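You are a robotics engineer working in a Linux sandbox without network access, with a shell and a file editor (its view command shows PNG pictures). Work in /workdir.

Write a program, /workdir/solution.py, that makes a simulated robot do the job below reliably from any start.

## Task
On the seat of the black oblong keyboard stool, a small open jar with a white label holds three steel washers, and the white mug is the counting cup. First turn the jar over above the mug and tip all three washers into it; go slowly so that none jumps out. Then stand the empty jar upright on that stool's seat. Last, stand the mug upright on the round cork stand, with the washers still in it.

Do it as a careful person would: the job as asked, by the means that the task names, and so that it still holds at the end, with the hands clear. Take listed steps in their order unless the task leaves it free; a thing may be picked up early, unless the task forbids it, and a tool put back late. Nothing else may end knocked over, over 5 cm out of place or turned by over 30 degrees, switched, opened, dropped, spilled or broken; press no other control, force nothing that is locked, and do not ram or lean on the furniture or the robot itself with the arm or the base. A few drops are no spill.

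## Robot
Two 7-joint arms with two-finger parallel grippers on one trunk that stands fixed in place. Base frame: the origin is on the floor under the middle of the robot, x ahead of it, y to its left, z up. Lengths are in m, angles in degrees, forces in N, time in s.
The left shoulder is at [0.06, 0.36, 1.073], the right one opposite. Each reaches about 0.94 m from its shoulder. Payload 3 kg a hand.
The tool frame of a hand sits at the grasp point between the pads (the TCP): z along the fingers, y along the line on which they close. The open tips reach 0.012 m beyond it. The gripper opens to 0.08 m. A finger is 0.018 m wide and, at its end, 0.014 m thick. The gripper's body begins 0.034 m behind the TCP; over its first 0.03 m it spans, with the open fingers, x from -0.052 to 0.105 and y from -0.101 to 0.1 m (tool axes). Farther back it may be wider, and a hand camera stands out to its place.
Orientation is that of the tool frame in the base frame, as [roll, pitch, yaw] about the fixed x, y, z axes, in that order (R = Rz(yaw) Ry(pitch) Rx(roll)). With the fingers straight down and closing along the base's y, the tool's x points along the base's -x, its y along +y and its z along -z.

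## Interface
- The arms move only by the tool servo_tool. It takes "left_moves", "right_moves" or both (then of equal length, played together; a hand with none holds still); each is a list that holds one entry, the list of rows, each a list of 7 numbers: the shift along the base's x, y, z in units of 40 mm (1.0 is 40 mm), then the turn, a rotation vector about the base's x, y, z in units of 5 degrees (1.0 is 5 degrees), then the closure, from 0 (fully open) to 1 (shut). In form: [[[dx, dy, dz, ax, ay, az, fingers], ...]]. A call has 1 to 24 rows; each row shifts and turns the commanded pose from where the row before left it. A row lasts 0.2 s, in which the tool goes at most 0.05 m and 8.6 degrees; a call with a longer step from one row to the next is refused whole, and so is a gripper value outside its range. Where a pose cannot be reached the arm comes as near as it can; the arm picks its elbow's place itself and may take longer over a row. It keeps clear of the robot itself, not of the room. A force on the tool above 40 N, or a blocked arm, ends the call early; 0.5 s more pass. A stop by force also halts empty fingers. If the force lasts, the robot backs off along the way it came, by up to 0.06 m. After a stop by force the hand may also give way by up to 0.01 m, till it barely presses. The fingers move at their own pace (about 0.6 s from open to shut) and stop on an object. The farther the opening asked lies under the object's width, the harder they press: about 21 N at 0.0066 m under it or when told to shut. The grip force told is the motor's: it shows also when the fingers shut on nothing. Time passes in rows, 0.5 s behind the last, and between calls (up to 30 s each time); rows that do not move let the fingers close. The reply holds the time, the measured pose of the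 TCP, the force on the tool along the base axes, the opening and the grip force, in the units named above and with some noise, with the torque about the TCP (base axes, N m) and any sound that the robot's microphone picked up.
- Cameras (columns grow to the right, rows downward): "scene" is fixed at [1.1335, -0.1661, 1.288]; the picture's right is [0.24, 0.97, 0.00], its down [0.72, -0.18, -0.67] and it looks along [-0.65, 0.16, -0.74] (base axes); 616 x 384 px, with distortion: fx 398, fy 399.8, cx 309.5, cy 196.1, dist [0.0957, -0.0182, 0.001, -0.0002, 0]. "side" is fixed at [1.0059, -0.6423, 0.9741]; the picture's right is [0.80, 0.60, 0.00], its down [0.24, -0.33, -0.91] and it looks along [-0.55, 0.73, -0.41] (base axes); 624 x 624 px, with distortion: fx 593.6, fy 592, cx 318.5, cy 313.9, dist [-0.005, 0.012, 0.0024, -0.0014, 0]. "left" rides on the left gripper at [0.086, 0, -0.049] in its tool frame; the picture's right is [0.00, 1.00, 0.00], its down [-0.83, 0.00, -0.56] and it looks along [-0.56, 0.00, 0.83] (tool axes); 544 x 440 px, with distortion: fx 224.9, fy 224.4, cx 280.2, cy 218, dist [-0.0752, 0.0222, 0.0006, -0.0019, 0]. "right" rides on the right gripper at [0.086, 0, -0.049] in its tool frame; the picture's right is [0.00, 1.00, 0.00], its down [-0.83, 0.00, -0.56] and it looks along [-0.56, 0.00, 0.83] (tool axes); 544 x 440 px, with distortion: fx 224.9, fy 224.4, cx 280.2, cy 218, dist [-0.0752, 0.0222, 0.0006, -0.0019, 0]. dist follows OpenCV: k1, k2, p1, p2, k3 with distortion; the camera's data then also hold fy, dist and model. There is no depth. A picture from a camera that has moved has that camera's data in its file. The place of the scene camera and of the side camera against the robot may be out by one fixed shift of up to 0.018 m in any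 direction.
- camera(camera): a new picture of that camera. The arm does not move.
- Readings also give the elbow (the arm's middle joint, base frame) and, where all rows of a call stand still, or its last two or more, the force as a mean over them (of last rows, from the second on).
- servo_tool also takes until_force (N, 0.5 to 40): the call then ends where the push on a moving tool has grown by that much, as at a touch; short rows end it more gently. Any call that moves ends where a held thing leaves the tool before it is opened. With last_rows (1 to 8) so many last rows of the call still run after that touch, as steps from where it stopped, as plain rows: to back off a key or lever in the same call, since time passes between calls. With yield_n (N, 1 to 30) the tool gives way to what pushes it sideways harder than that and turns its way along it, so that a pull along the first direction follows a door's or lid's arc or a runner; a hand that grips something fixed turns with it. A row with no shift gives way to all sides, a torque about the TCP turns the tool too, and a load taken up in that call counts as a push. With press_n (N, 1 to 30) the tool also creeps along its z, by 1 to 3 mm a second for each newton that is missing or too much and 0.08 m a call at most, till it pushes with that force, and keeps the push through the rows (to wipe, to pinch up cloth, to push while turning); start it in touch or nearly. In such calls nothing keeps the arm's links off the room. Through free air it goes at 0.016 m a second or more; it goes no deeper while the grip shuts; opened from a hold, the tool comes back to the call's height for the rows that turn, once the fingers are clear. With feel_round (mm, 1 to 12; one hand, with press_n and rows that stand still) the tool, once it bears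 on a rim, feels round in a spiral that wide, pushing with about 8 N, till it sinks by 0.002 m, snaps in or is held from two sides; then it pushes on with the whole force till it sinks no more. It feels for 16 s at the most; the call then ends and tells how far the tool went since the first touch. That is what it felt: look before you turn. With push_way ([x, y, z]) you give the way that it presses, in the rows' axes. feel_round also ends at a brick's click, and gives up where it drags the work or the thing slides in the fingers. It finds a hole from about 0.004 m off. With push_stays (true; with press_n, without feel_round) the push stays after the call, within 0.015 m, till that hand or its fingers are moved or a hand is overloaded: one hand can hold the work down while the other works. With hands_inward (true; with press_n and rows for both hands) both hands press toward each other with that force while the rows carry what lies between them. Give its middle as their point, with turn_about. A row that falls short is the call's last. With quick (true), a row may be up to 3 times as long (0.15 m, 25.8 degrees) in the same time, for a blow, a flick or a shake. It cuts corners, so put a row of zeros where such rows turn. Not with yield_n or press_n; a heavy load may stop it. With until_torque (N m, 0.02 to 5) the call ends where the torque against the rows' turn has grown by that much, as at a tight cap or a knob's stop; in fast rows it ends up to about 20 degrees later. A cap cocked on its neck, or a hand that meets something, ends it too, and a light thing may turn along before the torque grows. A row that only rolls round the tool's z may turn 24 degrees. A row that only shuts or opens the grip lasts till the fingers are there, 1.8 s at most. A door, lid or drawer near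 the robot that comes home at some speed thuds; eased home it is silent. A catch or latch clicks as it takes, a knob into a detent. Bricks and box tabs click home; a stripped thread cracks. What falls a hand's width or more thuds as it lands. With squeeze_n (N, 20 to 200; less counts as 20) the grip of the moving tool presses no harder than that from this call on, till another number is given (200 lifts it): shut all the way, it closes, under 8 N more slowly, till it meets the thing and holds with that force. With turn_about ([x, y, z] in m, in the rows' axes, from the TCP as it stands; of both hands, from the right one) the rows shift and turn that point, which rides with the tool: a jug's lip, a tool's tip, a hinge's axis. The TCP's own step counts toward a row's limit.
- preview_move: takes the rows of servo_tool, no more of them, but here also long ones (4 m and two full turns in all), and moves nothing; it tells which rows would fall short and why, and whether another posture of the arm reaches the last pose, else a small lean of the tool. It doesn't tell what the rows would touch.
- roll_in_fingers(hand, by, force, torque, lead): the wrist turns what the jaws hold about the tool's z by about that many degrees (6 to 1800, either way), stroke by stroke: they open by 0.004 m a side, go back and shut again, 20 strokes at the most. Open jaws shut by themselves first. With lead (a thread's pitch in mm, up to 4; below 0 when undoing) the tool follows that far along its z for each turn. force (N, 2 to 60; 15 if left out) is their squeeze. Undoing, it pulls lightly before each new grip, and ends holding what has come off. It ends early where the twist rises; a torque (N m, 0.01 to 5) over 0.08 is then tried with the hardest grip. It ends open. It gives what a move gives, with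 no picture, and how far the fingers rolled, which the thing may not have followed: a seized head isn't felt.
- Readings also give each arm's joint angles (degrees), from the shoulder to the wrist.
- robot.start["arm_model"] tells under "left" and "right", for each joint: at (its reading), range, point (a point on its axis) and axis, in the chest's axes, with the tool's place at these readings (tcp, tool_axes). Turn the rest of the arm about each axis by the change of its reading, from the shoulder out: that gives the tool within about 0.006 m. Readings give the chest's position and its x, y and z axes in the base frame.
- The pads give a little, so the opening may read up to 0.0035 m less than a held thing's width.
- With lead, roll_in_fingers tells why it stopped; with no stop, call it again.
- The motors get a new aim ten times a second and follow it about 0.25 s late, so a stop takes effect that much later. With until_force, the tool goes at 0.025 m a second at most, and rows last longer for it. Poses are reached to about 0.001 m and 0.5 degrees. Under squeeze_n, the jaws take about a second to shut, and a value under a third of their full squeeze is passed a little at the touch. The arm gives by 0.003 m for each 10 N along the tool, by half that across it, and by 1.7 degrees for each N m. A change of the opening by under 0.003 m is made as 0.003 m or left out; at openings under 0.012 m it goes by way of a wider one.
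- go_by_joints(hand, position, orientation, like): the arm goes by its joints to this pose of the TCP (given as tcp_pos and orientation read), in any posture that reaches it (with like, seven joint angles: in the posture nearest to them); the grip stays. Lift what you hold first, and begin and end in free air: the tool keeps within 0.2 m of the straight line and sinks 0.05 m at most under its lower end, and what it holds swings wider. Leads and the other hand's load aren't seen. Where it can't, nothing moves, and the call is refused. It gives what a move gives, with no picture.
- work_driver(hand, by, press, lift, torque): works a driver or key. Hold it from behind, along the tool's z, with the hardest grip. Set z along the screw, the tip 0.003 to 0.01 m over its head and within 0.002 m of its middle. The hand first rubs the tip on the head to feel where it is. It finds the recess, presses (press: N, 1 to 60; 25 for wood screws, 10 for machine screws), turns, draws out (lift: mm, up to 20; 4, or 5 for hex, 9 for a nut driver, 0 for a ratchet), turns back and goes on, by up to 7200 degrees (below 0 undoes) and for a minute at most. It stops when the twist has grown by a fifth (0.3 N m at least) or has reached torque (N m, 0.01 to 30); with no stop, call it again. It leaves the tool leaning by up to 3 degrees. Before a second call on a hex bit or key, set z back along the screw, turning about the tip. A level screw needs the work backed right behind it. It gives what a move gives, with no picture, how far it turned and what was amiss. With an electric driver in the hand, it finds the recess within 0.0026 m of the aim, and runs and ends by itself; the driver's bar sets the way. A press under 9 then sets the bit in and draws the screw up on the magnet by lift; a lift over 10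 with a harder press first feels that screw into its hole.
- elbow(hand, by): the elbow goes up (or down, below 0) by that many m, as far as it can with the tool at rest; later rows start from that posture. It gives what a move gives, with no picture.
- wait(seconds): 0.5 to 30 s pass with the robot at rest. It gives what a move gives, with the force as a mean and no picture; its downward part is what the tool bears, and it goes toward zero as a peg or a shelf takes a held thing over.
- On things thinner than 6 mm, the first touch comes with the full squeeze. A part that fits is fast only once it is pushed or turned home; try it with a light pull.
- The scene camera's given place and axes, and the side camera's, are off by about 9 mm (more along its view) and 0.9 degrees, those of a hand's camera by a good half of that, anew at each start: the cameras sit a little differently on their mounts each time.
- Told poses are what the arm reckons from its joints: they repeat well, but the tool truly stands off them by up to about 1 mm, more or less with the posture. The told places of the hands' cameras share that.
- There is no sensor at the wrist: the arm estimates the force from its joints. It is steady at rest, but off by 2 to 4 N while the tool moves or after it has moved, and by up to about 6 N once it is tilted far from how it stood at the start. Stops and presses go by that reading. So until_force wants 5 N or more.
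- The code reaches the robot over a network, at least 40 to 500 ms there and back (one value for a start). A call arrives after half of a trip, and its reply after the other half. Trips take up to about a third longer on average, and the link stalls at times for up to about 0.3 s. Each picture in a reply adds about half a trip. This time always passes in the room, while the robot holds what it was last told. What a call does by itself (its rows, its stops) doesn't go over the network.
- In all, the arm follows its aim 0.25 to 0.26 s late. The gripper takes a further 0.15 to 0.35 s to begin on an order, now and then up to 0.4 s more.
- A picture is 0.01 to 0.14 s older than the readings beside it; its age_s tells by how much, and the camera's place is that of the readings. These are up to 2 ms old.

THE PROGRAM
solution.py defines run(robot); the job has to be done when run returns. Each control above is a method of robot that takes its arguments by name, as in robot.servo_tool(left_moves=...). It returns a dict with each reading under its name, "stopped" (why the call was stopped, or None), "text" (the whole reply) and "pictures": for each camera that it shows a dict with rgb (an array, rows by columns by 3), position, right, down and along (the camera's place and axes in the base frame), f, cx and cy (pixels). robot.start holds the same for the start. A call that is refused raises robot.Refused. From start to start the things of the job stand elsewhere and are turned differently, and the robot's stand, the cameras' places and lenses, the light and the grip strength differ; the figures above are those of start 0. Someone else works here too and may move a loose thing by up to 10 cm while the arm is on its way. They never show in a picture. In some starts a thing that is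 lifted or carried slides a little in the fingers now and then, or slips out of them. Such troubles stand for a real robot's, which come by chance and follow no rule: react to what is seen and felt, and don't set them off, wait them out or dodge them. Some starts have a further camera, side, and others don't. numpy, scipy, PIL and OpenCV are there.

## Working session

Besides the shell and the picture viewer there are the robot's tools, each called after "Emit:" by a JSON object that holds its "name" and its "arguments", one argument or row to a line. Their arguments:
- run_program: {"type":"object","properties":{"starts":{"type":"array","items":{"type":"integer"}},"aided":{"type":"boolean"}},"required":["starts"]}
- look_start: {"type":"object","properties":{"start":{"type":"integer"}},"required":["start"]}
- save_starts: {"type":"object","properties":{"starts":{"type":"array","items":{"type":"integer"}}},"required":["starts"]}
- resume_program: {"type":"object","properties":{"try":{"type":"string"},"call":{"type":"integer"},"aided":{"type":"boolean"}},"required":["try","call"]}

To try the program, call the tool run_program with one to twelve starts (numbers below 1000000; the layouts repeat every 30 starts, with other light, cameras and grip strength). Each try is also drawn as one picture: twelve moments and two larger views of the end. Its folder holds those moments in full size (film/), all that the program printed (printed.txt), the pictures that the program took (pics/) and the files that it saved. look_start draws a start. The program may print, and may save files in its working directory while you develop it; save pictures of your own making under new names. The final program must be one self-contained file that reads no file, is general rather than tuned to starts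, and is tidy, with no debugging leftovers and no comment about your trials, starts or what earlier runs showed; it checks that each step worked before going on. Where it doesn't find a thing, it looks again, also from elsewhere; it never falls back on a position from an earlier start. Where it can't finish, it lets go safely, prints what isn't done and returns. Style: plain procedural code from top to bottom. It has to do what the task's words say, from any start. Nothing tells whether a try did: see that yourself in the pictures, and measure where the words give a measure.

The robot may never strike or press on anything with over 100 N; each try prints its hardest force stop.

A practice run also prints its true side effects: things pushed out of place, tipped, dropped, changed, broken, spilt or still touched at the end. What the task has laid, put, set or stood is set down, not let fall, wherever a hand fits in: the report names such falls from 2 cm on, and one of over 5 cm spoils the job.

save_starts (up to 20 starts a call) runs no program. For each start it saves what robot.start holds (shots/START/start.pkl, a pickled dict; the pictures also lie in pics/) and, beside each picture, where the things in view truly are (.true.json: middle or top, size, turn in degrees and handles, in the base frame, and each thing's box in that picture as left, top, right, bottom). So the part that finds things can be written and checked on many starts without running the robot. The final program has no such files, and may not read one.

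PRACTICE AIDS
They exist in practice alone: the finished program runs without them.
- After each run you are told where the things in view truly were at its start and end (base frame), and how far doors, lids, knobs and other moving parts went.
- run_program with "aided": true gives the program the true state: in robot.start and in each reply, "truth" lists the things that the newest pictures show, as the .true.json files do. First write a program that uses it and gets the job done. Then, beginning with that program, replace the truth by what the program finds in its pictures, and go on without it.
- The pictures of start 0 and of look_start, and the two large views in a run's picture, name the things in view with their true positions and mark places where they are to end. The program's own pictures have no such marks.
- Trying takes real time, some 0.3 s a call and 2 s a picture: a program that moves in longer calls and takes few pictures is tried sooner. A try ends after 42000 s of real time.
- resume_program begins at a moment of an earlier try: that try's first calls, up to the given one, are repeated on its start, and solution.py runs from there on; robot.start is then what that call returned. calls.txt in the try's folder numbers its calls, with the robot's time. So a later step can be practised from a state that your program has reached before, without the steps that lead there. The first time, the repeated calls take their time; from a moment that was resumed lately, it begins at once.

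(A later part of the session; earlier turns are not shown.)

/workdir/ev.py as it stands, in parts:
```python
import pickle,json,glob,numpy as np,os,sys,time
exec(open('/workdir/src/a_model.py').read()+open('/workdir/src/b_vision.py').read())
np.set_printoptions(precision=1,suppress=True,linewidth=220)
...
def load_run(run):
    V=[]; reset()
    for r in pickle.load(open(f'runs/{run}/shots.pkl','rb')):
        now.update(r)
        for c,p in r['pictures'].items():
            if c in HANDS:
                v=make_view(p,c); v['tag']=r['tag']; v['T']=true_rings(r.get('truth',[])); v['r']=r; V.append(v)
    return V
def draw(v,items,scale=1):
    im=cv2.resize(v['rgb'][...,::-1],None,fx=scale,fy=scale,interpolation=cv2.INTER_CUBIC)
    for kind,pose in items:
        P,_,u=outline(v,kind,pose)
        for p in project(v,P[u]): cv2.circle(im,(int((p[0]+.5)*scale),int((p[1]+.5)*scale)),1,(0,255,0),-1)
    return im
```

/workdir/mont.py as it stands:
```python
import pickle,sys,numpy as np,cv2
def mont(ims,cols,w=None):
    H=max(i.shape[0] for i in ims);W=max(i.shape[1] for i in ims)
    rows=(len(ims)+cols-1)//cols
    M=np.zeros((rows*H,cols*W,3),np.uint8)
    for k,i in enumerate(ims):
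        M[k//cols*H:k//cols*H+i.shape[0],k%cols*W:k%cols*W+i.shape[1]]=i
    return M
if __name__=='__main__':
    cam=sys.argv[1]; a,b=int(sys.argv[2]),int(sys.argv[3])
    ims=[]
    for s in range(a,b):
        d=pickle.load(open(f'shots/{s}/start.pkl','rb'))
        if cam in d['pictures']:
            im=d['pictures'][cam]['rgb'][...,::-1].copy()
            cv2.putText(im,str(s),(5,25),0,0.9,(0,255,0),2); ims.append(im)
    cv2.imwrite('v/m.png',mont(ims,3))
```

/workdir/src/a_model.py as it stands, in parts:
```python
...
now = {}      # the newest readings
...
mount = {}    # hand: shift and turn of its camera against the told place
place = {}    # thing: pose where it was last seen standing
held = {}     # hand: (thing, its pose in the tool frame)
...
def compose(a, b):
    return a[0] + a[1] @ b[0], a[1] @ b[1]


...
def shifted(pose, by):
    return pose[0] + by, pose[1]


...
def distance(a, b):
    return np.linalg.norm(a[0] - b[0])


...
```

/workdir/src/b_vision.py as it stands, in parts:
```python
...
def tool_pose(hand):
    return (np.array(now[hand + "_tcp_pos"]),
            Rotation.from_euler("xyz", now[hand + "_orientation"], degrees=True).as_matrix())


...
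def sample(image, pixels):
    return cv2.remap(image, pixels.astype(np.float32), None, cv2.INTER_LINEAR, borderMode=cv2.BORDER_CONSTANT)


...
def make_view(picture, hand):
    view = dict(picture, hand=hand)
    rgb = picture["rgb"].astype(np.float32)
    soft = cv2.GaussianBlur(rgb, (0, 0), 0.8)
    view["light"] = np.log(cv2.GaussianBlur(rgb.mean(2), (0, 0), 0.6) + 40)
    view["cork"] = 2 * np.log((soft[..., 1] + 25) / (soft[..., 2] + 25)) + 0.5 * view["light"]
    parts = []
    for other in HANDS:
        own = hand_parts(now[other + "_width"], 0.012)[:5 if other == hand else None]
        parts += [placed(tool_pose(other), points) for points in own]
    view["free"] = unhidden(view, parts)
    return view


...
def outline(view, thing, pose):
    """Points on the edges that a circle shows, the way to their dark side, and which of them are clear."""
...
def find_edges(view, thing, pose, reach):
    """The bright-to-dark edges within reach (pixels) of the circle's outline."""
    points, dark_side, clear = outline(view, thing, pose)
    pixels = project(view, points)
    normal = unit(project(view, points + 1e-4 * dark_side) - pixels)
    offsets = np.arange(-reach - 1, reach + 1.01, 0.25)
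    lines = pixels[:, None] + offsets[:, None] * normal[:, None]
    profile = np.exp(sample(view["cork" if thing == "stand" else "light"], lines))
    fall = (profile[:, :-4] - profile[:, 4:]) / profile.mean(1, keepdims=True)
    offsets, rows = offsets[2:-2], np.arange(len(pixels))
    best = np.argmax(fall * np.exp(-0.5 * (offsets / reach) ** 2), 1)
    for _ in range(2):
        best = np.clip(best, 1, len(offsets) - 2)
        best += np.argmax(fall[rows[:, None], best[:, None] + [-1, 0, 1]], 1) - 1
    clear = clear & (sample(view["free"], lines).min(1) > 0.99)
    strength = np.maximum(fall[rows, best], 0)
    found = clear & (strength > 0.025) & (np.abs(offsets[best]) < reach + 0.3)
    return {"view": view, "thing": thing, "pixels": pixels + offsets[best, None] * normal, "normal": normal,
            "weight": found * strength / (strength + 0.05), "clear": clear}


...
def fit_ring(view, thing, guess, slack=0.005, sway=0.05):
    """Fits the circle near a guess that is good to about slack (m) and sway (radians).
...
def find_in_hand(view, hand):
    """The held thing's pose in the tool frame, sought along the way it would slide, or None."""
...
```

View /workdir/runs/009_start7/film.png

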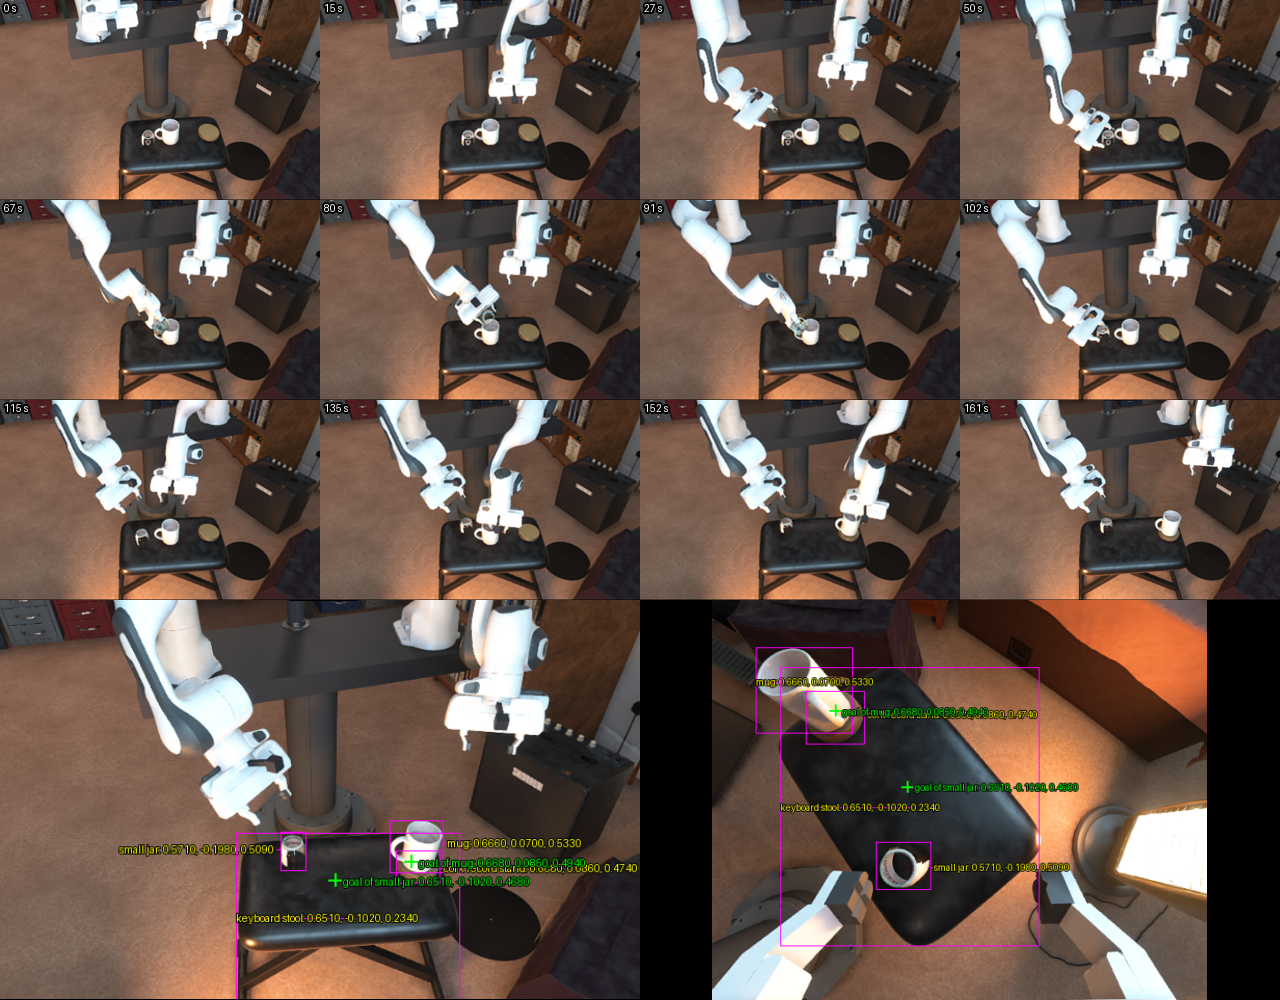

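```bash
cd /workdir && grep -v -E "servo_tool [0-9]+ (left|right)|picture|  glide.*True" runs/009_start7/log.txt | cut -c1-210 | tail -n +38
```

```text
29.6    find view:left stand -> P[0.6684, 0.0846, 0.4772]z[0.01, -0.01, 1.0]
29.6       err stand [ 0.4 -1.4 -6.8]
29.6    find view:left stand -> P[0.6688, 0.0934, 0.4725]z[0.0, 0.02, 1.0]
29.6       err stand [  0.8   7.4 -11.5]
29.6    find view:left stand -> P[0.668, 0.0857, 0.479]z[0.02, -0.01, 1.0]
29.6       err stand [ 0.  -0.3 -5. ]
29.6    find view:right stand -> P[0.6622, 0.0973, 0.4825]z[0.0, 0.03, 1.0]
29.6       err stand [-5.8 11.3 -1.5]
29.6    find view:right stand -> P[0.6648, 0.1054, 0.4775]z[0.01, 0.02, 1.0]
29.6       err stand [-3.2 19.4 -6.5]
29.6    find view:right stand -> P[0.6618, 0.1023, 0.48]z[-0.0, 0.03, 1.0]
29.6       err stand [-6.2 16.3 -4. ]
29.6  calibrate list8 -> None
29.6 mount [-0.0004, -0.0014, 0.0017, -0.0076, -0.0052, -0.0023] [0.0046, -0.0001, 0.0022, -0.0009, 0.0116, -0.0028] mug [-0.2  0.1 -0.7] jar [-0.7  0.1 -1.4] stand [-0.9  1.2 -0.5]
36.2    find view:left mug reach=0.130 -> P[0.6525, -0.1037, 0.5613]z[0.02, -0.03, 1.0]
36.2       err mug [-0.1  0.5 -0.2]
36.2  inspect  left mug -> view:left
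36.2  washer_score view:left [0.6501, -0.1008, 0.4754] 0.026 -> 0.13994329
40.0    find view:right jar reach=0.130 -> P[0.6524, -0.21, 0.5358]z[0.06, 0.01, 1.0]
40.0       err jar [-1.4  0.   0.3]
40.0  inspect  right jar -> view:right
40.0  bottom_contrast view:right P[0.6524, -0.21, 0.5358]z[0.06, 0.01, 1.0] -> 1.160
40.0     TEXT preview_move 24 every row is in reach
40.0    reachable  right [P[0.6042, -0.2675, 0.6123]z[0.6, 0.73, -0.32],P[0.6484, -0.2132, 0.5123]z[0.6, 0.73, -0.32]] -> True
40.0  choose_grasp  [P[0.6524, -0.21, 0.5358]z[0.06, 0.01, 1.0]] -> [P[0.6524, -0.21, 0.5358]z[0.06, 0.01, 1.0],50]
42.8    find view:right jar -> P[0.6528, -0.2101, 0.535]z[0.05, 0.0, 1.0]
42.8       err jar [-1.  -0.1 -0.5]
42.8  confirmed view:right jar -> True
42.8    find view:left mug -> P[0.6527, -0.1036, 0.5619]z[0.04, -0.02, 1.0]
42.8       err mug [0.1 0.6 0.4]
42.8  confirmed view:left mug -> True
45.8    find view:right jar -> P[0.652, -0.2105, 0.534]z[0.05, 0.02, 1.0]
45.8       err jar [-1.8 -0.5 -1.5]
45.8  confirmed view:right jar -> True
50.0    find view:right jar -> P[0.652, -0.2101, 0.5335]z[0.06, 0.01, 1.0]
50.0       err jar [-1.8 -0.1 -2. ]
50.0  confirmed view:right jar -> True
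52.5  grasp  right jar [0.052,0.062] -> True
54.6  take_jar  -> True
54.6  find_in_hand view:right right -> P[0.0231, -0.0007, -0.0017]z[0.96, 0.01, -0.29]
54.6  jar_sits_well  -> True
54.6     TEXT preview_move 35 every row is in reach
54.6    reachable  right list23 -> True
54.6  choose_pour  -> 18
59.9  find_in_hand view:right right -> P[0.0234, -0.001, -0.0019]z[0.96, 0.0, -0.29]
59.9  jar_sits_well  -> True
59.9    find view:left mug -> P[0.6527, -0.1038, 0.5617]z[0.04, -0.01, 1.0]
59.9       err mug [0.1 0.4 0.2]
59.9  confirmed view:left mug -> True
67.8    find view:left mug -> P[0.6525, -0.1037, 0.5621]z[0.04, -0.01, 1.0]
67.8       err mug [-0.1  0.5  0.6]
67.8  confirmed view:left mug -> True
74.0     TEXT servo_tool 43 heard: thud
82.8          wait 45 right [0.6396, -0.1121, 0.6238] w 0.0556 F [0.8, -1.1, 0.1] q [-11.4, 78.8, 28.3, 106.1, 161.7, 78.3, -192.0]
95.8  tip_jar  -> True
95.8    find view:left mug -> P[0.6526, -0.104, 0.5616]z[0.04, -0.01, 1.0]
95.8       err mug [0.  0.3 0.1]
95.8  confirmed view:left mug -> True
95.8     TEXT preview_move 49 every row is in reach
95.8    reachable  right [P[0.5917, -0.2891, 0.6133]z[0.6, 0.73, -0.32],P[0.6359, -0.2349, 0.5133]z[0.6, 0.73, -0.32]] -> True
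95.8  choose_grasp  list8 -> [P[0.64, -0.2316, 0.5367]z[0.06, 0.01, 1.0],50]
95.8  find_in_hand view:right right -> None
95.8  find_in_hand view:right right -> None
101.9  bring_jar_back  -> P[0.64, -0.2316, 0.5367]z[0.06, 0.01, 1.0]
101.9  find_in_hand view:right right -> P[0.0291, -0.0007, -0.0015]z[0.94, 0.01, -0.33]
101.9  bottom_contrast view:right P[0.641, -0.2309, 0.5608]z[0.05, -0.02, 1.0] -> 0.142
101.9     TEXT servo_tool 54 stopped in row 16 (right hand): the force on the tool changed by as much as was asked; the commanded pose now lies on the row's line, as far along as the tool got
106.5    glide  right [P[0.6337, -0.2387, 0.4992]z[0.59, 0.72, -0.37]] step=0.002 until_force=6 -> False
106.5  find_in_hand view:right right -> P[0.0287, -0.0008, -0.001]z[0.94, 0.01, -0.33]
106.5  lower  right P[0.64, -0.2316, 0.5367]z[0.06, 0.01, 1.0] 0.015 -> True
115.1    find view:left mug reach=0.130 -> P[0.6526, -0.1039, 0.5615]z[0.04, -0.03, 1.0]
115.1       err mug [-0.   0.4 -0. ]
115.1  inspect  left mug -> view:left
115.1  washer_score view:left [0.6488, -0.1012, 0.4756] 0.026 -> 0.7459728
119.0    find view:right jar reach=0.130 -> P[0.5834, -0.2069, 0.5344]z[0.02, -0.02, 1.0]
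119.0       err jar [ 7.6 -7.9 -1.1]
120.9    find view:right jar reach=0.130 -> P[0.5685, -0.1982, 0.5344]z[0.0, -0.01, 1.0]
120.9       err jar [-4.3 -0.2 -1.1]
120.9  inspect  right jar -> view:right
120.9  bottom_contrast view:right P[0.5685, -0.1982, 0.5344]z[0.0, -0.01, 1.0] -> 0.105
125.0    find view:left mug reach=0.130 -> P[0.6527, -0.104, 0.5616]z[0.05, -0.04, 1.0]
125.0       err mug [0.1 0.2 0.1]
125.0  inspect  left mug -> view:left
127.6    find view:left stand reach=0.130 -> P[0.6665, 0.0867, 0.4842]z[0.01, 0.09, 1.0]
127.6       err stand [-1.5  0.7  0.2]
127.6  inspect  left stand height=0.270 -> view:left
127.6     TEXT preview_move 71 every row is in reach
127.6    reachable  left [P[0.6675, -0.0688, 0.5391]z[0.14, -0.05, -0.99],P[0.6825, 0.1301, 0.5814]z[0.14, -0.05, -0.99],P[0.6825, 0.1301, 0.5564]z[0.14, -0.05, -0.99]] -> True
127.6  choose_pinch  -> [-25,78,1,0.023]
131.1    find view:left mug -> P[0.6525, -0.1041, 0.5609]z[0.02, -0.0, 1.0]
131.1       err mug [-0.1  0.1 -0.6]
131.1  confirmed view:left mug -> True
135.1    find view:left mug -> P[0.6524, -0.1041, 0.5611]z[0.02, -0.01, 1.0]
135.1       err mug [-0.2  0.1 -0.4]
135.1  confirmed view:left mug -> True
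137.1  grasp  left mug [0.002,0.012] -> True
137.1  take_mug  -> True
137.1  find_in_hand view:left left -> P[0.0056, 0.0374, -0.0216]z[0.21, 0.02, -0.98]
137.1    find view:left stand -> P[0.6662, 0.0884, 0.4825]z[0.0, 0.08, 1.0]
137.1       err stand [-1.8  2.4 -1.5]
137.1  confirmed view:left stand -> True
139.9  find_in_hand view:left left -> P[0.0056, 0.0378, -0.021]z[0.21, 0.02, -0.98]
139.9    find view:left stand -> P[0.6667, 0.0881, 0.4822]z[0.0, 0.08, 1.0]
139.9       err stand [-1.3  2.1 -1.8]
139.9  confirmed view:left stand -> True
143.9  find_in_hand view:left left -> P[0.0057, 0.0378, -0.0212]z[0.21, 0.02, -0.98]
143.9    find view:left stand -> P[0.6666, 0.0869, 0.4828]z[0.0, 0.08, 1.0]
143.9       err stand [-1.4  0.9 -1.2]
143.9  confirmed view:left stand -> True
148.2  find_in_hand view:left left -> P[0.0056, 0.036, -0.0197]z[0.19, 0.04, -0.98]
148.2    find view:left stand -> P[0.6669, 0.0862, 0.4842]z[-0.0, 0.08, 1.0]
148.2       err stand [-1.1  0.2  0.2]
148.2  confirmed view:left stand -> True
148.2     TEXT servo_tool 88 stopped in row 12 (left hand): the force on the tool changed by as much as was asked; the commanded pose now lies on the row's line, as far along as the tool got
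152.5    glide  left [P[0.6799, 0.1246, 0.5444]z[0.15, -0.2, -0.97]] step=0.002 until_force=6 -> False
152.5  find_in_hand view:left left -> P[0.006, 0.0361, -0.0197]z[0.19, 0.04, -0.98]
152.5  lower  left P[0.6668, 0.0939, 0.5789]z[-0.0, 0.08, 1.0] 0.006 -> True
152.5  carry_mug  -> None
158.1    find view:left mug reach=0.130 -> P[0.6657, 0.0914, 0.5787]z[-0.02, 0.1, 1.0]
158.1       err mug [-1.2  4.6 -1.8]
158.1  inspect  left mug -> view:left
158.1    find view:right stand -> P[0.667, 0.0855, 0.4852]z[0.01, 0.08, 1.0]
158.1       err stand [-1.  -0.5  1.2]
158.1  confirmed view:right stand -> True
```

```bash
cd /workdir && cat > show.py <<'EOF'
import pickle,cv2,sys,numpy as np
from mont import mont
ims=[]
for a in sys.argv[1:]:
    run,tags=a.split(':'); T=[]
    for t in tags.split(','):
        T+=[str(i) for i in range(int(t.split('-')[0]),int(t.split('-')[1])+1)] if '-' in t else [t]
    for r in pickle.load(open(f'runs/{run}/shots.pkl','rb')):
        if r['tag'] in T:
            for c,p in r['pictures'].items():
                im=cv2.resize(p['rgb'][...,::-1].copy(),(544,440)); cv2.putText(im,f"{run[4:]} #{r['tag']} {c} {r['time_s']}",(5,20),0,0.6,(0,255,0),2); ims.append(im)
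im=mont(ims,4 if len(ims)>6 else 3)
if im.shape[1]>1700: im=cv2.resize(im,None,fx=1700/im.shape[1],fy=1700/im.shape[1],interpolation=cv2.INTER_AREA)
cv2.imwrite('v/m.png',im)
EOF
python3 - <<'EOF'
import pickle
for r in pickle.load(open('/workdir/runs/009_start7/shots.pkl','rb'))[14:32]:
    print(r['tag'],r['time_s'],list(r['pictures']),r['right_tcp_pos'],[(t['centre'],t['yaw'],t['tilt']) for t in r.get('truth',[]) if t['name']=='small jar'])
EOF
python3 show.py 009_start7:16,19-27
```

```text
14 54.6 ['right'] [0.648, -0.2257, 0.5352] [([0.652, -0.221, 0.534], -90.0, 3)]
15 59.9 ['right'] [0.6866, -0.2249, 0.5723] [([0.692, -0.223, 0.571], -122.0, 0)]
16 59.9 ['left'] [0.6866, -0.2249, 0.5723] [([0.692, -0.223, 0.571], -122.0, 0)]
17 67.8 ['left'] [0.677, -0.1554, 0.6158] [([0.684, -0.151, 0.613], -133.0, 85)]
18 95.8 ['left'] [0.6868, -0.2266, 0.5709] [([0.696, -0.223, 0.575], -117.0, 4)]
19 95.8 ['right'] [0.6868, -0.2266, 0.5709] [([0.696, -0.223, 0.575], -117.0, 4)]
20 95.8 ['right'] [0.6868, -0.2266, 0.5709] [([0.696, -0.223, 0.575], -117.0, 4)]
21 101.9 ['right'] [0.6352, -0.2372, 0.5329] [([0.642, -0.23, 0.536], -85.0, 2)]
22 106.5 ['right'] [0.6341, -0.2385, 0.507] [([0.641, -0.231, 0.51], -85.0, 3)]
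23 115.1 ['left'] [0.6324, -0.2688, 0.7161] [([0.638, -0.235, 0.51], -85.0, 6)]
24 119.0 ['right'] [0.6199, -0.2487, 0.6187] [([0.574, -0.199, 0.509], -73.0, 1)]
25 120.9 ['right'] [0.5627, -0.2247, 0.6187] [([0.571, -0.198, 0.509], -73.0, 3)]
26 125.0 ['left'] [0.6323, -0.2515, 0.7164] [([0.571, -0.198, 0.509], -73.0, 3)]
27 127.6 ['left'] [0.6323, -0.2516, 0.7164] [([0.571, -0.198, 0.509], -73.0, 3)]
28 131.1 ['left'] [0.6323, -0.2516, 0.7164] [([0.571, -0.198, 0.509], -73.0, 3)]
29 135.1 ['left'] [0.6323, -0.2517, 0.7164] [([0.571, -0.198, 0.509], -73.0, 3)]
30 137.1 ['left'] [0.6323, -0.2517, 0.7164] [([0.571, -0.198, 0.509], -73.0, 3)]
31 137.1 ['left'] [0.6323, -0.2517, 0.7164] [([0.571, -0.198, 0.509], -73.0, 3)]
```

View /workdir/v/m.png

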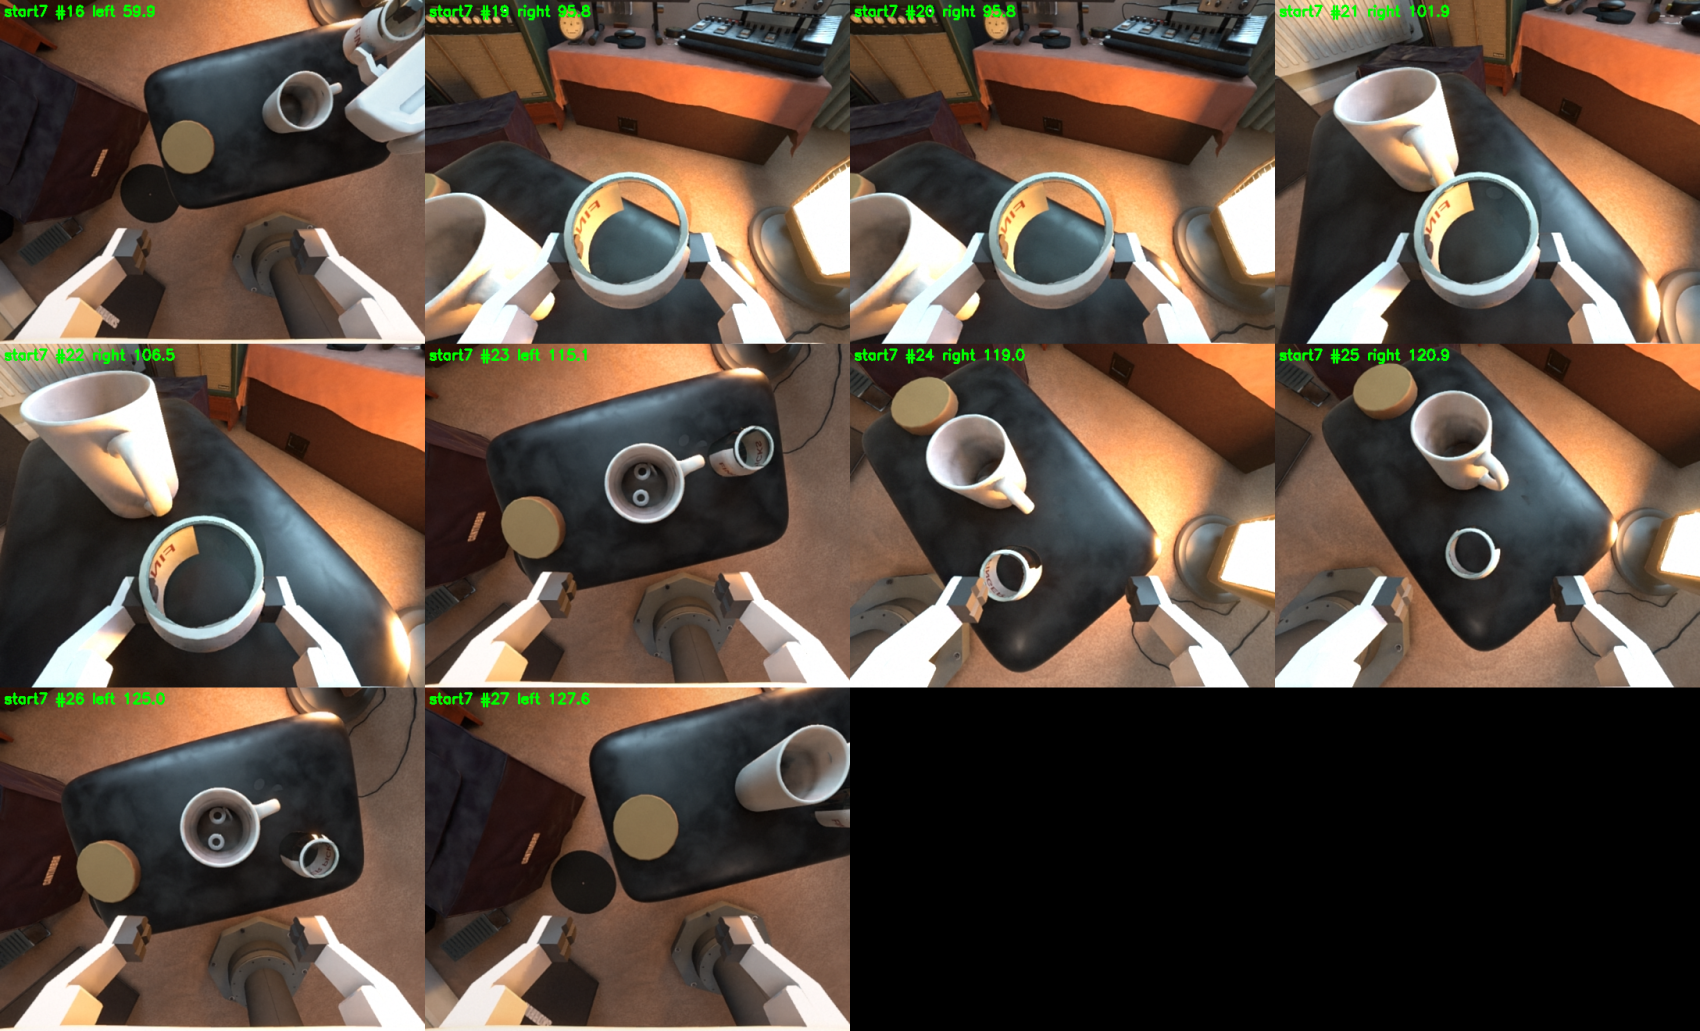

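```bash
cd /workdir && sed -n 52,66p runs/009_start7/calls.txt; cat > solution.py <<'EOF'
def run(robot):
    for i in range(14):
        r=robot.camera(camera='right')
        print(r.get('time_s'),[(t['centre'],t['yaw'],t['tilt']) for t in r['truth'] if t['name']=='small jar'])
        r=robot.wait(seconds=0.5 if i<8 else 3)
EOF
```

```text
52 101.9 s servo_tool
53 102.2 s camera
54 106.5 s servo_tool
55 106.9 s camera
56 108.4 s servo_tool
57 111.4 s servo_tool
58 113.1 s servo_tool
59 115.1 s servo_tool
60 115.4 s camera
61 117.4 s servo_tool
62 119.0 s servo_tool
63 119.3 s camera
64 120.9 s servo_tool
65 121.2 s camera
66 123.2 s servo_tool
```

Emit:
{"name": "resume_program", "arguments": {
  "try": "009_start7",
  "call": 57,
  "aided": true
}}

```text
start 7: the program ran to its end; ended at 152 s after 28 calls; force stops 0; side effects: none; picture: runs/010_start7/film.png
truly, at the start (base frame, m): small jar middle [0.652, -0.21, 0.509], turned -90.0 degrees; mug middle [0.652, -0.121, 0.514], turned -92.0 degrees; washer middle [0.65, -0.21, 0.472], turned -90.0 degrees; washer middle [0.65, -0.21, 0.474], turned -90.0 degrees; washer middle [0.65, -0.21, 0.477], turned -90.0 degrees; stool seat top [0.651, -0.102, 0.468], turned -100.0 degrees; cork record stand middle [0.668, 0.086, 0.474], turned -90.0 degrees
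truly, at the end (base frame, m): small jar middle [0.638, -0.235, 0.51], turned -85.0 degrees; mug middle [0.652, -0.121, 0.514], turned -92.0 degrees; washer middle [0.637, -0.09, 0.475], turned -79.0 degrees; washer middle [0.671, -0.108, 0.475], turned -119.0 degrees; washer middle [0.667, -0.123, 0.485], turned 9.0 degrees; stool seat top [0.651, -0.102, 0.468], turned -100.0 degrees; cork record stand middle [0.668, 0.086, 0.474], turned -90.0 degrees; keyboard stool middle [0.651, -0.102, 0.234], turned -100.0 degrees
None [([0.638, -0.235, 0.51], -85.0, 6)]
None [([0.638, -0.235, 0.51], -85.0, 6)]
None [([0.638, -0.235, 0.51], -85.0, 6)]
None [([0.638, -0.235, 0.51], -85.0, 6)]
None [([0.638, -0.235, 0.51], -85.0, 6)]
None [([0.638, -0.235, 0.51], -85.0, 6)]
None [([0.638, -0.235, 0.51], -85.0, 6)]
None [([0.638, -0.235, 0.51], -85.0, 6)]
None [([0.638, -0.235, 0.51], -85.0, 6)]
None [([0.638, -0.235, 0.51], -85.0, 6)]
None [([0.638, -0.235, 0.51], -85.0, 6)]
None [([0.638, -0.235, 0.51], -85.0, 6)]
None [([0.638, -0.235, 0.51], -85.0, 6)]
None [([0.638, -0.235, 0.51], -85.0, 6)]
```

```bash
cd /workdir && cat > t8.py <<'EOF'
from ev import *
import ev
def relight(v,mode):
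    rgb=v['rgb'].astype(np.float32)
    g={'mean':rgb.mean(2),'min':rgb.min(2),'blue':rgb[...,2],'gb':rgb[...,1:].mean(2)}[mode]
    v['light']=np.log(cv2.GaussianBlur(g,(0,0),0.6)+40)
res={}
for run in sys.argv[1:]:
    V=load_run(run)
    for v in V[8:]:
        r=v['r']; now.update(r); mount.update(r['mount']); held.clear(); held.update(r['held']); place.update(r['place'])
        for k in('jar','mug'):
            if k not in v['T']: continue
            inhand=v['hand'] in held and held[v['hand']][0]==k
            if any(t==k for t,_ in held.values()) and not inhand: continue
            if not inhand and (k=='jar')!=(v['hand']=='right'): continue
            g=compose(tool_pose(v['hand']),held[v['hand']][1]) if inhand else place[k]
            g=(v['T'][k],g[1])
            if np.linalg.norm(g[0]-v['position'])>0.36: continue
            out=[]
            for mode in('mean','min','blue','gb'):
                relight(v,mode); p,s=fit_ring(v,k,g); out.append('%s %.2f %s'%(mode,s,(p[0]-g[0])*1000))
            print(run[4:],v['tag'],k,'H' if inhand else '',' | '.join(out))
EOF
python3 t8.py 009_start0 009_start7; python3 - <<'EOF'
import pickle,glob
for f in sorted(glob.glob('/workdir/runs/00[89]*/shots.pkl')):
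    L=[[(t['centre'],t['tilt']) for t in r.get('truth',[]) if t['name'] in('small jar','stool seat') and 'centre' in t] for r in pickle.load(open(f,'rb'))]
    print(f[14:25],L[0],[x for x in L if x][-1])
EOF
```

```text
start0 8 mug  mean 0.99 [ 1.  -0.3  0.1] | min 1.00 [ 1.  -0.3  0.2] | blue 0.98 [ 1.  -0.3  0. ] | gb 0.98 [ 1.  -0.3  0. ]
start0 9 jar  mean 0.85 [0.4 0.3 0.5] | min 0.86 [0.4 0.2 0.6] | blue 0.87 [0.4 0.3 0.5] | gb 0.87 [0.4 0.3 0.4]
start0 10 jar  mean 0.87 [0.  0.1 0.8] | min 0.92 [0.  0.1 0.7] | blue 0.93 [0.  0.  0.8] | gb 0.90 [0.1 0.1 0.7]
start0 11 mug  mean 0.97 [ 1.1  0.  -0.3] | min 0.97 [ 1.1 -0.1 -0.4] | blue 0.96 [ 1.2  0.1 -0.3] | gb 0.97 [ 1.2  0.1 -0.1]
start0 12 jar  mean 0.84 [ 0.3  0.2 -0.5] | min 0.90 [ 0.2  0.1 -0.4] | blue 0.91 [ 0.2  0.1 -0.4] | gb 0.89 [ 0.2  0.1 -0.3]
start0 13 jar  mean 0.81 [ 0.3  0.2 -0.2] | min 0.88 [ 0.4  0.2 -0.4] | blue 0.83 [ 0.3  0.2 -0.3] | gb 0.88 [ 0.3  0.2 -0.2]
start0 14 jar H mean 0.80 [-0.1 -0.  -0.6] | min 0.85 [-0.1  0.  -0.5] | blue 0.83 [-0.2  0.1 -0.5] | gb 0.84 [-0.1  0.  -0.6]
start0 15 jar H mean 0.53 [-1.1  0.   1.2] | min 0.54 [-1.1  0.   1.2] | blue 0.53 [-1.1  0.   1.2] | gb 0.53 [-1.1  0.   1.1]
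start0 16 mug  mean 0.99 [ 1.2  0.2 -0.1] | min 0.99 [ 1.2  0.2 -0.1] | blue 0.97 [ 1.2 -0.  -0.5] | gb 0.99 [ 1.2 -0.  -0.5]
start0 17 mug  mean 1.00 [1.1 0.2 0.1] | min 0.98 [1.1 0.1 0. ] | blue 0.98 [1.1 0.3 0.3] | gb 0.98 [1.1 0.3 0.3]
start0 18 mug  mean 0.98 [ 1.2  0.1 -0.3] | min 0.98 [ 1.1  0.1 -0.2] | blue 0.98 [ 1.2  0.1 -0.3] | gb 0.98 [ 1.2  0.  -0.4]
start0 19 jar H mean 0.57 [-1.3 -0.4  0.2] | min 0.57 [-1.3 -0.4  0.1] | blue 0.55 [-1.3 -0.4  0. ] | gb 0.57 [-1.3 -0.4  0.2]
start0 20 jar H mean 0.76 [-0.6 -1.6 -0.1] | min 0.83 [-0.7 -1.6 -0.3] | blue 0.85 [-0.6 -1.6 -0.4] | gb 0.84 [-0.6 -1.6 -0.3]
start0 21 jar H mean 0.84 [-0.3 -1.  -0.6] | min 0.92 [-0.3 -1.  -0.7] | blue 0.89 [-0.2 -1.  -0.7] | gb 0.88 [-0.2 -1.  -0.6]
start0 22 mug  mean 1.00 [ 1.2 -0.2  0.2] | min 1.00 [ 1.2 -0.2  0.3] | blue 1.00 [ 1.2 -0.2  0.1] | gb 1.00 [ 1.2 -0.2  0.1]
start0 23 jar  mean 0.83 [ 0.2  0.3 -0. ] | min 0.86 [0.2 0.3 0. ] | blue 0.85 [ 0.2  0.4 -0.1] | gb 0.85 [0.2 0.3 0. ]
start0 24 mug  mean 0.99 [ 1.2 -0.1  0.6] | min 0.99 [ 1.1 -0.1  0.7] | blue 0.99 [ 1.2 -0.1  0.5] | gb 0.99 [ 1.2 -0.1  0.6]
start0 25 mug  mean 0.95 [1.  0.6 0.4] | min 0.95 [1.  0.5 0.3] | blue 0.95 [1.  0.6 0.4] | gb 0.95 [1.  0.7 0.5]
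start0 26 mug  mean 0.97 [0.7 0.  0.1] | min 0.97 [ 0.7 -0.   0.1] | blue 0.97 [ 0.8 -0.   0.1] | gb 0.97 [ 0.8 -0.   0.1]
start0 27 mug  mean 0.92 [0.4 0.3 0.3] | min 0.93 [0.4 0.2 0.3] | blue 0.91 [0.4 0.3 0.3] | gb 0.92 [0.4 0.2 0.3]
start0 28 mug H mean 0.89 [0.8 0.5 1.1] | min 0.94 [0.4 0.2 0.7] | blue 0.93 [0.2 0.1 0.7] | gb 0.92 [0.4 0.3 0.8]
start0 29 mug H mean 0.92 [0.5 0.2 0.9] | min 0.93 [0.5 0.2 0.9] | blue 0.91 [0.5 0.2 0.9] | gb 0.92 [0.5 0.2 0.8]
start0 30 mug H mean 0.92 [ 0.1 -1.3  1.3] | min 0.93 [ 0.1 -1.3  1.3] | blue 0.91 [ 0.1 -1.3  1.3] | gb 0.91 [ 0.  -1.3  1.3]
start0 31 mug H mean 0.88 [0.1 0.1 0.8] | min 0.91 [ 0.  -0.   0.7] | blue 0.88 [0.  0.  0.7] | gb 0.88 [0.1 0.1 0.8]
start0 32 mug H mean 0.48 [-0.   5.  -0.5] | min 0.48 [-0.   5.  -0.3] | blue 0.53 [-0.5  4.4 -0.7] | gb 0.43 [1.2 4.  1. ]
start0 33 mug H mean 0.66 [-0.5  5.  -0.9] | min 0.36 [-1.9  1.6 -1.6] | blue 0.82 [-1.2  4.4 -1.5] | gb 0.95 [-1.3  4.5 -1.5]
start0 34 mug H mean 0.31 [ 0.5  4.4 -0.5] | min 0.20 [-0.  3. -0.] | blue 0.54 [-0.5  5.4 -2.3] | gb 0.54 [-0.6  5.4 -2.3]
start0 35 mug H mean 0.40 [ 1.1  4.5 -0.5] | min 0.13 [-0.5  2.3 -0.6] | blue 0.39 [ 1.5  4.8 -0.4] | gb 0.30 [ 0.5  4.1 -0.6]
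start0 36 mug H mean 0.23 [-0.7  2.6 -1. ] | min 0.24 [-0.9  2.  -1. ] | blue 0.23 [-0.6  2.8 -1. ] | gb 0.23 [-0.2  3.  -0.7]
start0 37 mug  mean 0.99 [ 0.5  4.8 -1.8] | min 0.99 [ 0.4  4.8 -1.7] | blue 0.98 [ 0.5  4.8 -1.8] | gb 0.99 [ 0.5  4.8 -1.8]
start0 38 jar  mean 0.77 [0.1 0.7 0.5] | min 0.81 [0.  0.7 0.7] | blue 0.83 [0.1 0.7 0.5] | gb 0.81 [0.1 0.7 0.5]
start7 8 mug  mean 0.99 [-0.1  0.5 -0.1] | min 0.99 [-0.2  0.5 -0.1] | blue 0.99 [-0.1  0.5 -0.2] | gb 0.99 [-0.1  0.5 -0.2]
start7 9 jar  mean 0.85 [-1.4  0.1  0.5] | min 0.87 [-1.4  0.   0.7] | blue 0.87 [-1.4  0.   0.4] | gb 0.87 [-1.4  0.   0.3]
start7 10 jar  mean 0.87 [-0.9  0.1 -1.1] | min 0.91 [-1.   0.  -0.7] | blue 0.90 [-0.9  0.1 -0.8] | gb 0.89 [-0.9  0.  -0.8]
start7 11 mug  mean 0.96 [0.  0.7 0.6] | min 0.97 [0.  0.8 0.8] | blue 0.97 [0.  0.7 0.5] | gb 0.97 [0.  0.7 0.6]
start7 12 jar  mean 0.65 [-1.6 -0.3 -0.6] | min 0.67 [-1.5 -0.2 -0.8] | blue 0.67 [-1.6 -0.3 -0.6] | gb 0.66 [-1.6 -0.3 -0.6]
start7 13 jar  mean 0.76 [-1.8 -0.1 -2.1] | min 0.77 [-1.8 -0.1 -2.1] | blue 0.81 [-1.8 -0.1 -2. ] | gb 0.79 [-1.8 -0.1 -2.1]
start7 14 jar H mean 0.61 [-1.8 -0.3 -0.9] | min 0.60 [-1.8 -0.3 -1. ] | blue 0.56 [-1.8 -0.3 -1.1] | gb 0.58 [-1.8 -0.3 -1. ]
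start7 15 jar H mean 0.56 [-2.7  0.5 -1.7] | min 0.63 [-3.   0.5 -1.7] | blue 0.57 [-2.8  0.6 -1.5] | gb 0.57 [-2.8  0.6 -1.5]
start7 16 mug  mean 0.98 [0.1 0.4 0.2] | min 0.98 [0.  0.3 0.1] | blue 0.97 [ 0.1  0.3 -0.1] | gb 0.98 [ 0.1  0.3 -0.1]
start7 17 mug  mean 0.98 [-0.1  0.6  0.8] | min 0.96 [-0.1  0.4  0.6] | blue 0.96 [-0.   0.5  0.7] | gb 0.96 [-0.1  0.5  0.7]
start7 18 mug  mean 0.98 [0.  0.2 0. ] | min 0.97 [0.1 0.3 0.1] | blue 0.98 [ 0.1  0.2 -0.1] | gb 0.98 [ 0.1  0.1 -0.3]
start7 19 jar H mean 0.37 [-2.2  0.2 -2.7] | min 0.37 [-2.1  0.3 -2.8] | blue 0.33 [-2.2  0.3 -2.9] | gb 0.37 [-2.2  0.3 -2.7]
start7 20 jar H mean 0.37 [-2.4  0.3 -2.7] | min 0.36 [-2.2  0.3 -2.8] | blue 0.37 [-2.3  0.3 -2.8] | gb 0.36 [-2.4  0.2 -2.7]
start7 21 jar H mean 0.75 [-2.7 -1.  -1.6] | min 0.80 [-2.8 -1.  -1.6] | blue 0.84 [-2.7 -1.  -1.6] | gb 0.81 [-2.7 -1.  -1.6]
start7 22 jar H mean 0.80 [-2.3 -0.5 -2.3] | min 0.84 [-2.3 -0.5 -2.4] | blue 0.83 [-2.3 -0.5 -2.3] | gb 0.83 [-2.3 -0.5 -2.3]
start7 23 mug  mean 0.99 [-0.1  0.4 -0. ] | min 0.99 [-0.1  0.4  0. ] | blue 0.98 [-0.   0.3 -0. ] | gb 0.99 [-0.   0.4 -0.1]
start7 24 jar  mean 0.24 [ 4.1 -4.8 -0.8] | min 0.21 [ 2.6 -2.8 -0.1] | blue 0.19 [ 2.1 -2.3 -0.6] | gb 0.23 [ 3.9 -4.9 -0.9]
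start7 25 jar  mean 0.81 [-4.3 -0.3 -0.9] | min 0.87 [-4.3 -0.3 -0.9] | blue 0.87 [-4.3 -0.3 -1. ] | gb 0.86 [-4.3 -0.2 -1.1]
start7 26 mug  mean 0.99 [0.1 0.2 0. ] | min 0.99 [0.1 0.2 0. ] | blue 0.99 [ 0.1  0.2 -0. ] | gb 0.99 [0.1 0.2 0. ]
start7 27 mug  mean 0.98 [0.  1.1 1. ] | min 0.96 [-0.1  1.   0.9] | blue 0.96 [0.  1.1 0.9] | gb 0.96 [-0.   0.9  0.7]
start7 28 mug  mean 0.97 [-0.1  0.1 -0.6] | min 0.95 [-0.   0.1 -0.5] | blue 0.96 [-0.   0.1 -0.5] | gb 0.97 [-0.1  0.1 -0.6]
start7 29 mug  mean 0.77 [-0.2  0.1 -0.4] | min 0.77 [-0.2  0.1 -0.4] | blue 0.77 [-0.2  0.1 -0.4] | gb 0.77 [-0.2  0.1 -0.4]
start7 30 mug H mean 0.71 [-0.1 -0.5 -0.4] | min 0.71 [-0.1 -0.5 -0.4] | blue 0.71 [-0.1 -0.5 -0.4] | gb 0.71 [-0.1 -0.5 -0.4]
start7 31 mug H mean 0.71 [-0.1 -0.4 -0.3] | min 0.71 [-0.1 -0.4 -0.3] | blue 0.71 [-0.1 -0.4 -0.3] | gb 0.71 [-0.1 -0.4 -0.3]
start7 32 mug H mean 0.80 [-0.1 -0.4 -0.4] | min 0.80 [-0.1 -0.5 -0.4] | blue 0.79 [-0.1 -0.5 -0.4] | gb 0.80 [-0.1 -0.4 -0.4]
start7 33 mug H mean 0.80 [ 0.1 -0.1 -0. ] | min 0.80 [ 0.1 -0.2 -0.1] | blue 0.80 [ 0.  -0.2 -0.1] | gb 0.80 [ 0.1 -0.1 -0.1]
start7 34 mug H mean 0.50 [-1.   4.  -1.2] | min 0.51 [-0.9  4.  -1.1] | blue 0.51 [-0.9  4.1 -1.2] | gb 0.54 [-1.   4.1 -1.4]
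start7 35 mug H mean 0.46 [ 0.8  5.1 -0.3] | min 0.49 [-0.9  3.9 -1.2] | blue 0.54 [-1.1  4.  -1.7] | gb 0.54 [-1.1  4.  -1.6]
start7 36 mug H mean 0.38 [-0.4  3.8  1.6] | min 0.47 [-1.2  4.1  0.6] | blue 0.43 [-0.   3.5  1.5] | gb 0.42 [-1.5  4.1  0.1]
start7 37 mug H mean 0.85 [-0.6  5.3 -0.3] | min 0.38 [0.  3.4 0.2] | blue 0.45 [-0.3  3.4  0.3] | gb 0.43 [-0.3  3.5  0.3]
start7 38 mug H mean 0.38 [0.9 3.7 0.2] | min 0.47 [ 0.7  5.5 -0.6] | blue 0.51 [ 0.9  3.6 -0.2] | gb 0.47 [ 0.8  3.6 -0. ]
start7 39 mug  mean 0.98 [-1.2  4.5 -1.9] | min 0.98 [-1.2  4.5 -1.9] | blue 0.98 [-1.2  4.6 -2. ] | gb 0.98 [-1.1  4.5 -2. ]
start7 40 jar  mean 0.80 [-3.2 -0.6  0.6] | min 0.85 [-3.  -0.8  1. ] | blue 0.86 [-3.2 -0.7  0.4] | gb 0.82 [-3.2 -0.6  0.4]
008_start0/ [([0.652, -0.11, 0.509], 3)] [([0.652, -0.134, 0.51], 3)]
008_start3/ [([0.652, -0.11, 0.509], 3)] [([0.653, -0.134, 0.509], 3)]
008_start5/ [([0.652, -0.16, 0.509], 3)] [([0.663, -0.186, 0.509], 3)]
008_start7/ [([0.652, -0.21, 0.509], 3)] [([0.654, -0.233, 0.509], 3)]
008_start8/ [([0.652, -0.16, 0.509], 3)] [([0.652, -0.183, 0.51], 3)]
008_start9/ [([0.652, -0.11, 0.509], 3)] [([0.654, 0.001, 0.618], 4)]
009_start0/ [([0.652, -0.11, 0.509], 3)] [([0.655, -0.132, 0.509], 3)]
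009_start7/ [([0.652, -0.21, 0.509], 3)] [([0.571, -0.198, 0.509], 3)]
```

```bash
cd /workdir && grep -v -E "servo_tool [0-9]+ (left|right)|  glide.*True" runs/009_start0/log.txt | cut -c1-170 | tail -n 42; python3 - <<'EOF'
s=open('/workdir/src/b_vision.py').read()
s=s.replace('''    view["light"] = np.log(cv2.GaussianBlur(rgb.mean(2), (0, 0), 0.6) + 40)
''','''    view["colour"] = soft + 40
    view["light"] = np.log(cv2.GaussianBlur(rgb.min(2), (0, 0), 0.6) + 40)
''')
s=s.replace('''    offsets, rows = offsets[2:-2]''','''    if held.get(view["hand"], [None])[0] == thing:
        colours = sample(view["colour"], lines)
        change = np.linalg.norm(colours[:, :-4] - colours[:, 4:], axis=2) / colours.mean((1, 2))[:, None]
        fall = np.maximum(fall, 0.4 * change)
    offsets, rows = offsets[2:-2]''')
s=s.replace('''"""The bright-to-dark edges within reach (pixels) of the circle's outline."""''','''"""The edges within reach (pixels) of the outline: bright to dark, or of any kind for a thing in the hand."""''')
open('/workdir/src/b_vision.py','w').write(s)
EOF
cat > t9.py <<'EOF'
from ev import *
from mont import mont
ims=[]
for run in sys.argv[1:]:
    V=load_run(run)
    for v in V[8:]:
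        r=v['r']; now.update(r); mount.update(r['mount']); held.clear(); held.update(r['held']); place.update(r['place'])
        h=v['hand']
        if h not in held: continue
        k=held[h][0]; place[k]=compose(tool_pose(h),held[h][1])
        ih=find_in_hand(v,h)
        if ih:
            p=compose(tool_pose(h),ih); s=fit_ring(v,k,p)[1]
            bad=[fit_ring(v,k,shifted(p,d*p[1][:,2]),slack=.003,sway=.08) for d in(-.02,-.012,-.007,.007,.012)]
            print(run[4:],v['tag'],k,'%.2f'%s,(p[0]-v['T'][k])*1000,ih[0]*1000,np.degrees(ih[1][:,2]),'false',['%.2f'%b[1] for b in bad if distance(b[0],p)>.003])
            if k=='jar': ims.append(draw(v,[(k,p)],2)[380:820,280:820])
        else: print(run[4:],v['tag'],k,None)
cv2.imwrite('v/m.png',mont(ims[:12],4))
EOF
python3 t9.py 009_start0 009_start7
```

```text
122.9       err mug [0.4 0.3 0.4]
122.9  confirmed view:left mug -> True
124.8  grasp  left mug [0.002,0.012] -> True
124.8  take_mug  -> True
124.8 picture 28 left
124.8  find_in_hand view:left left -> P[0.0059, 0.0366, -0.0224]z[0.22, 0.01, -0.97]
124.8 picture 29 left
124.8    find view:left stand -> P[0.6678, 0.1838, 0.4839]z[-0.01, 0.08, 1.0]
124.8       err stand [-0.2  1.8 -0.1]
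124.8  confirmed view:left stand -> True
127.1 picture 30 left
127.1  find_in_hand view:left left -> P[0.0059, 0.037, -0.022]z[0.23, 0.03, -0.97]
127.1 picture 31 left
127.1    find view:left stand -> P[0.668, 0.1838, 0.4835]z[-0.01, 0.08, 1.0]
127.1       err stand [-0.   1.8 -0.5]
127.1  confirmed view:left stand -> True
130.5 picture 32 left
130.5  find_in_hand view:left left -> P[0.0071, 0.0354, -0.0234]z[0.23, 0.05, -0.97]
130.5 picture 33 left
130.5    find view:left stand -> P[0.6684, 0.1827, 0.4838]z[-0.0, 0.09, 1.0]
130.5       err stand [ 0.4  0.7 -0.2]
130.5  confirmed view:left stand -> True
134.4 picture 34 left
134.4  find_in_hand view:left left -> P[0.0073, 0.0349, -0.0232]z[0.23, 0.05, -0.97]
134.4 picture 35 left
134.4    find view:left stand -> P[0.6688, 0.1824, 0.485]z[-0.0, 0.09, 1.0]
134.4       err stand [0.8 0.4 1. ]
134.4  confirmed view:left stand -> True
134.4     TEXT servo_tool 85 stopped in row 13 (left hand): the force on the tool changed by as much as was asked; the commanded pose now lies on the row's line, as far a
138.5    glide  left [P[0.681, 0.2195, 0.5411]z[0.19, -0.22, -0.96]] step=0.002 until_force=6 -> False
138.5 picture 36 left
138.5  find_in_hand view:left left -> P[0.0071, 0.0351, -0.0234]z[0.23, 0.05, -0.97]
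138.5  lower  left P[0.6684, 0.1906, 0.5797]z[-0.0, 0.09, 1.0] 0.006 -> True
138.5  carry_mug  -> None
143.6 picture 37 left
143.6    find view:left mug reach=0.130 -> P[0.666, 0.1867, 0.5789]z[-0.02, 0.1, 0.99]
143.6       err mug [ 0.5  4.9 -1.6]
143.6  inspect  left mug -> view:left
143.6 picture 38 right
143.6    find view:right stand -> P[0.6684, 0.1826, 0.4861]z[0.0, 0.08, 1.0]
143.6       err stand [0.4 1.6 2.1]
143.6  confirmed view:right stand -> True
start0 14 jar 0.85 [-0.2  0.  -0.6] [23.9  0.9 -4.2] [ 55.3   0.4 -15. ] false ['0.18', '0.48', '0.46', '0.54', '0.51']
start0 15 jar 0.57 [-1.2 -0.  -0.6] [23.9  0.9 -4.4] [ 55.3   0.  -15. ] false ['0.26', '0.54', '0.47', '0.50', '0.55']
start0 19 jar 0.65 [-1.9 -0.5 -6. ] [17.9  0.6 -3.2] [56.7  0.8 -8.2] false ['0.27', '0.30', '0.47', '0.58', '0.47']
start0 20 jar 0.84 [-0.7 -1.6 -0.4] [24.4  0.7 -4. ] [ 55.5  -0.  -14.1] false ['0.14', '0.51', '0.54', '0.52', '0.53']
start0 21 jar 0.94 [-0.3 -1.  -0.9] [24.   1.  -4.2] [ 55.2   0.5 -15.3] false ['0.18', '0.49', '0.53', '0.54', '0.55']<string>:299: RuntimeWarning: invalid value encountered in divide
Traceback (most recent call last):
  File "/workdir/t9.py", line 14, in <module>
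    bad=[fit_ring(v,k,shifted(p,d*p[1][:,2]),slack=.003,sway=.08) for d in(-.02,-.012,-.007,.007,.012)]
         ~~~~~~~~^^^^^^^^^^^^^^^^^^^^^^^^^^^^^^^^^^^^^^^^^^^^^^^^
  File "<string>", line 336, in fit_ring
ValueError: Residuals are not finite in the initial point.
```

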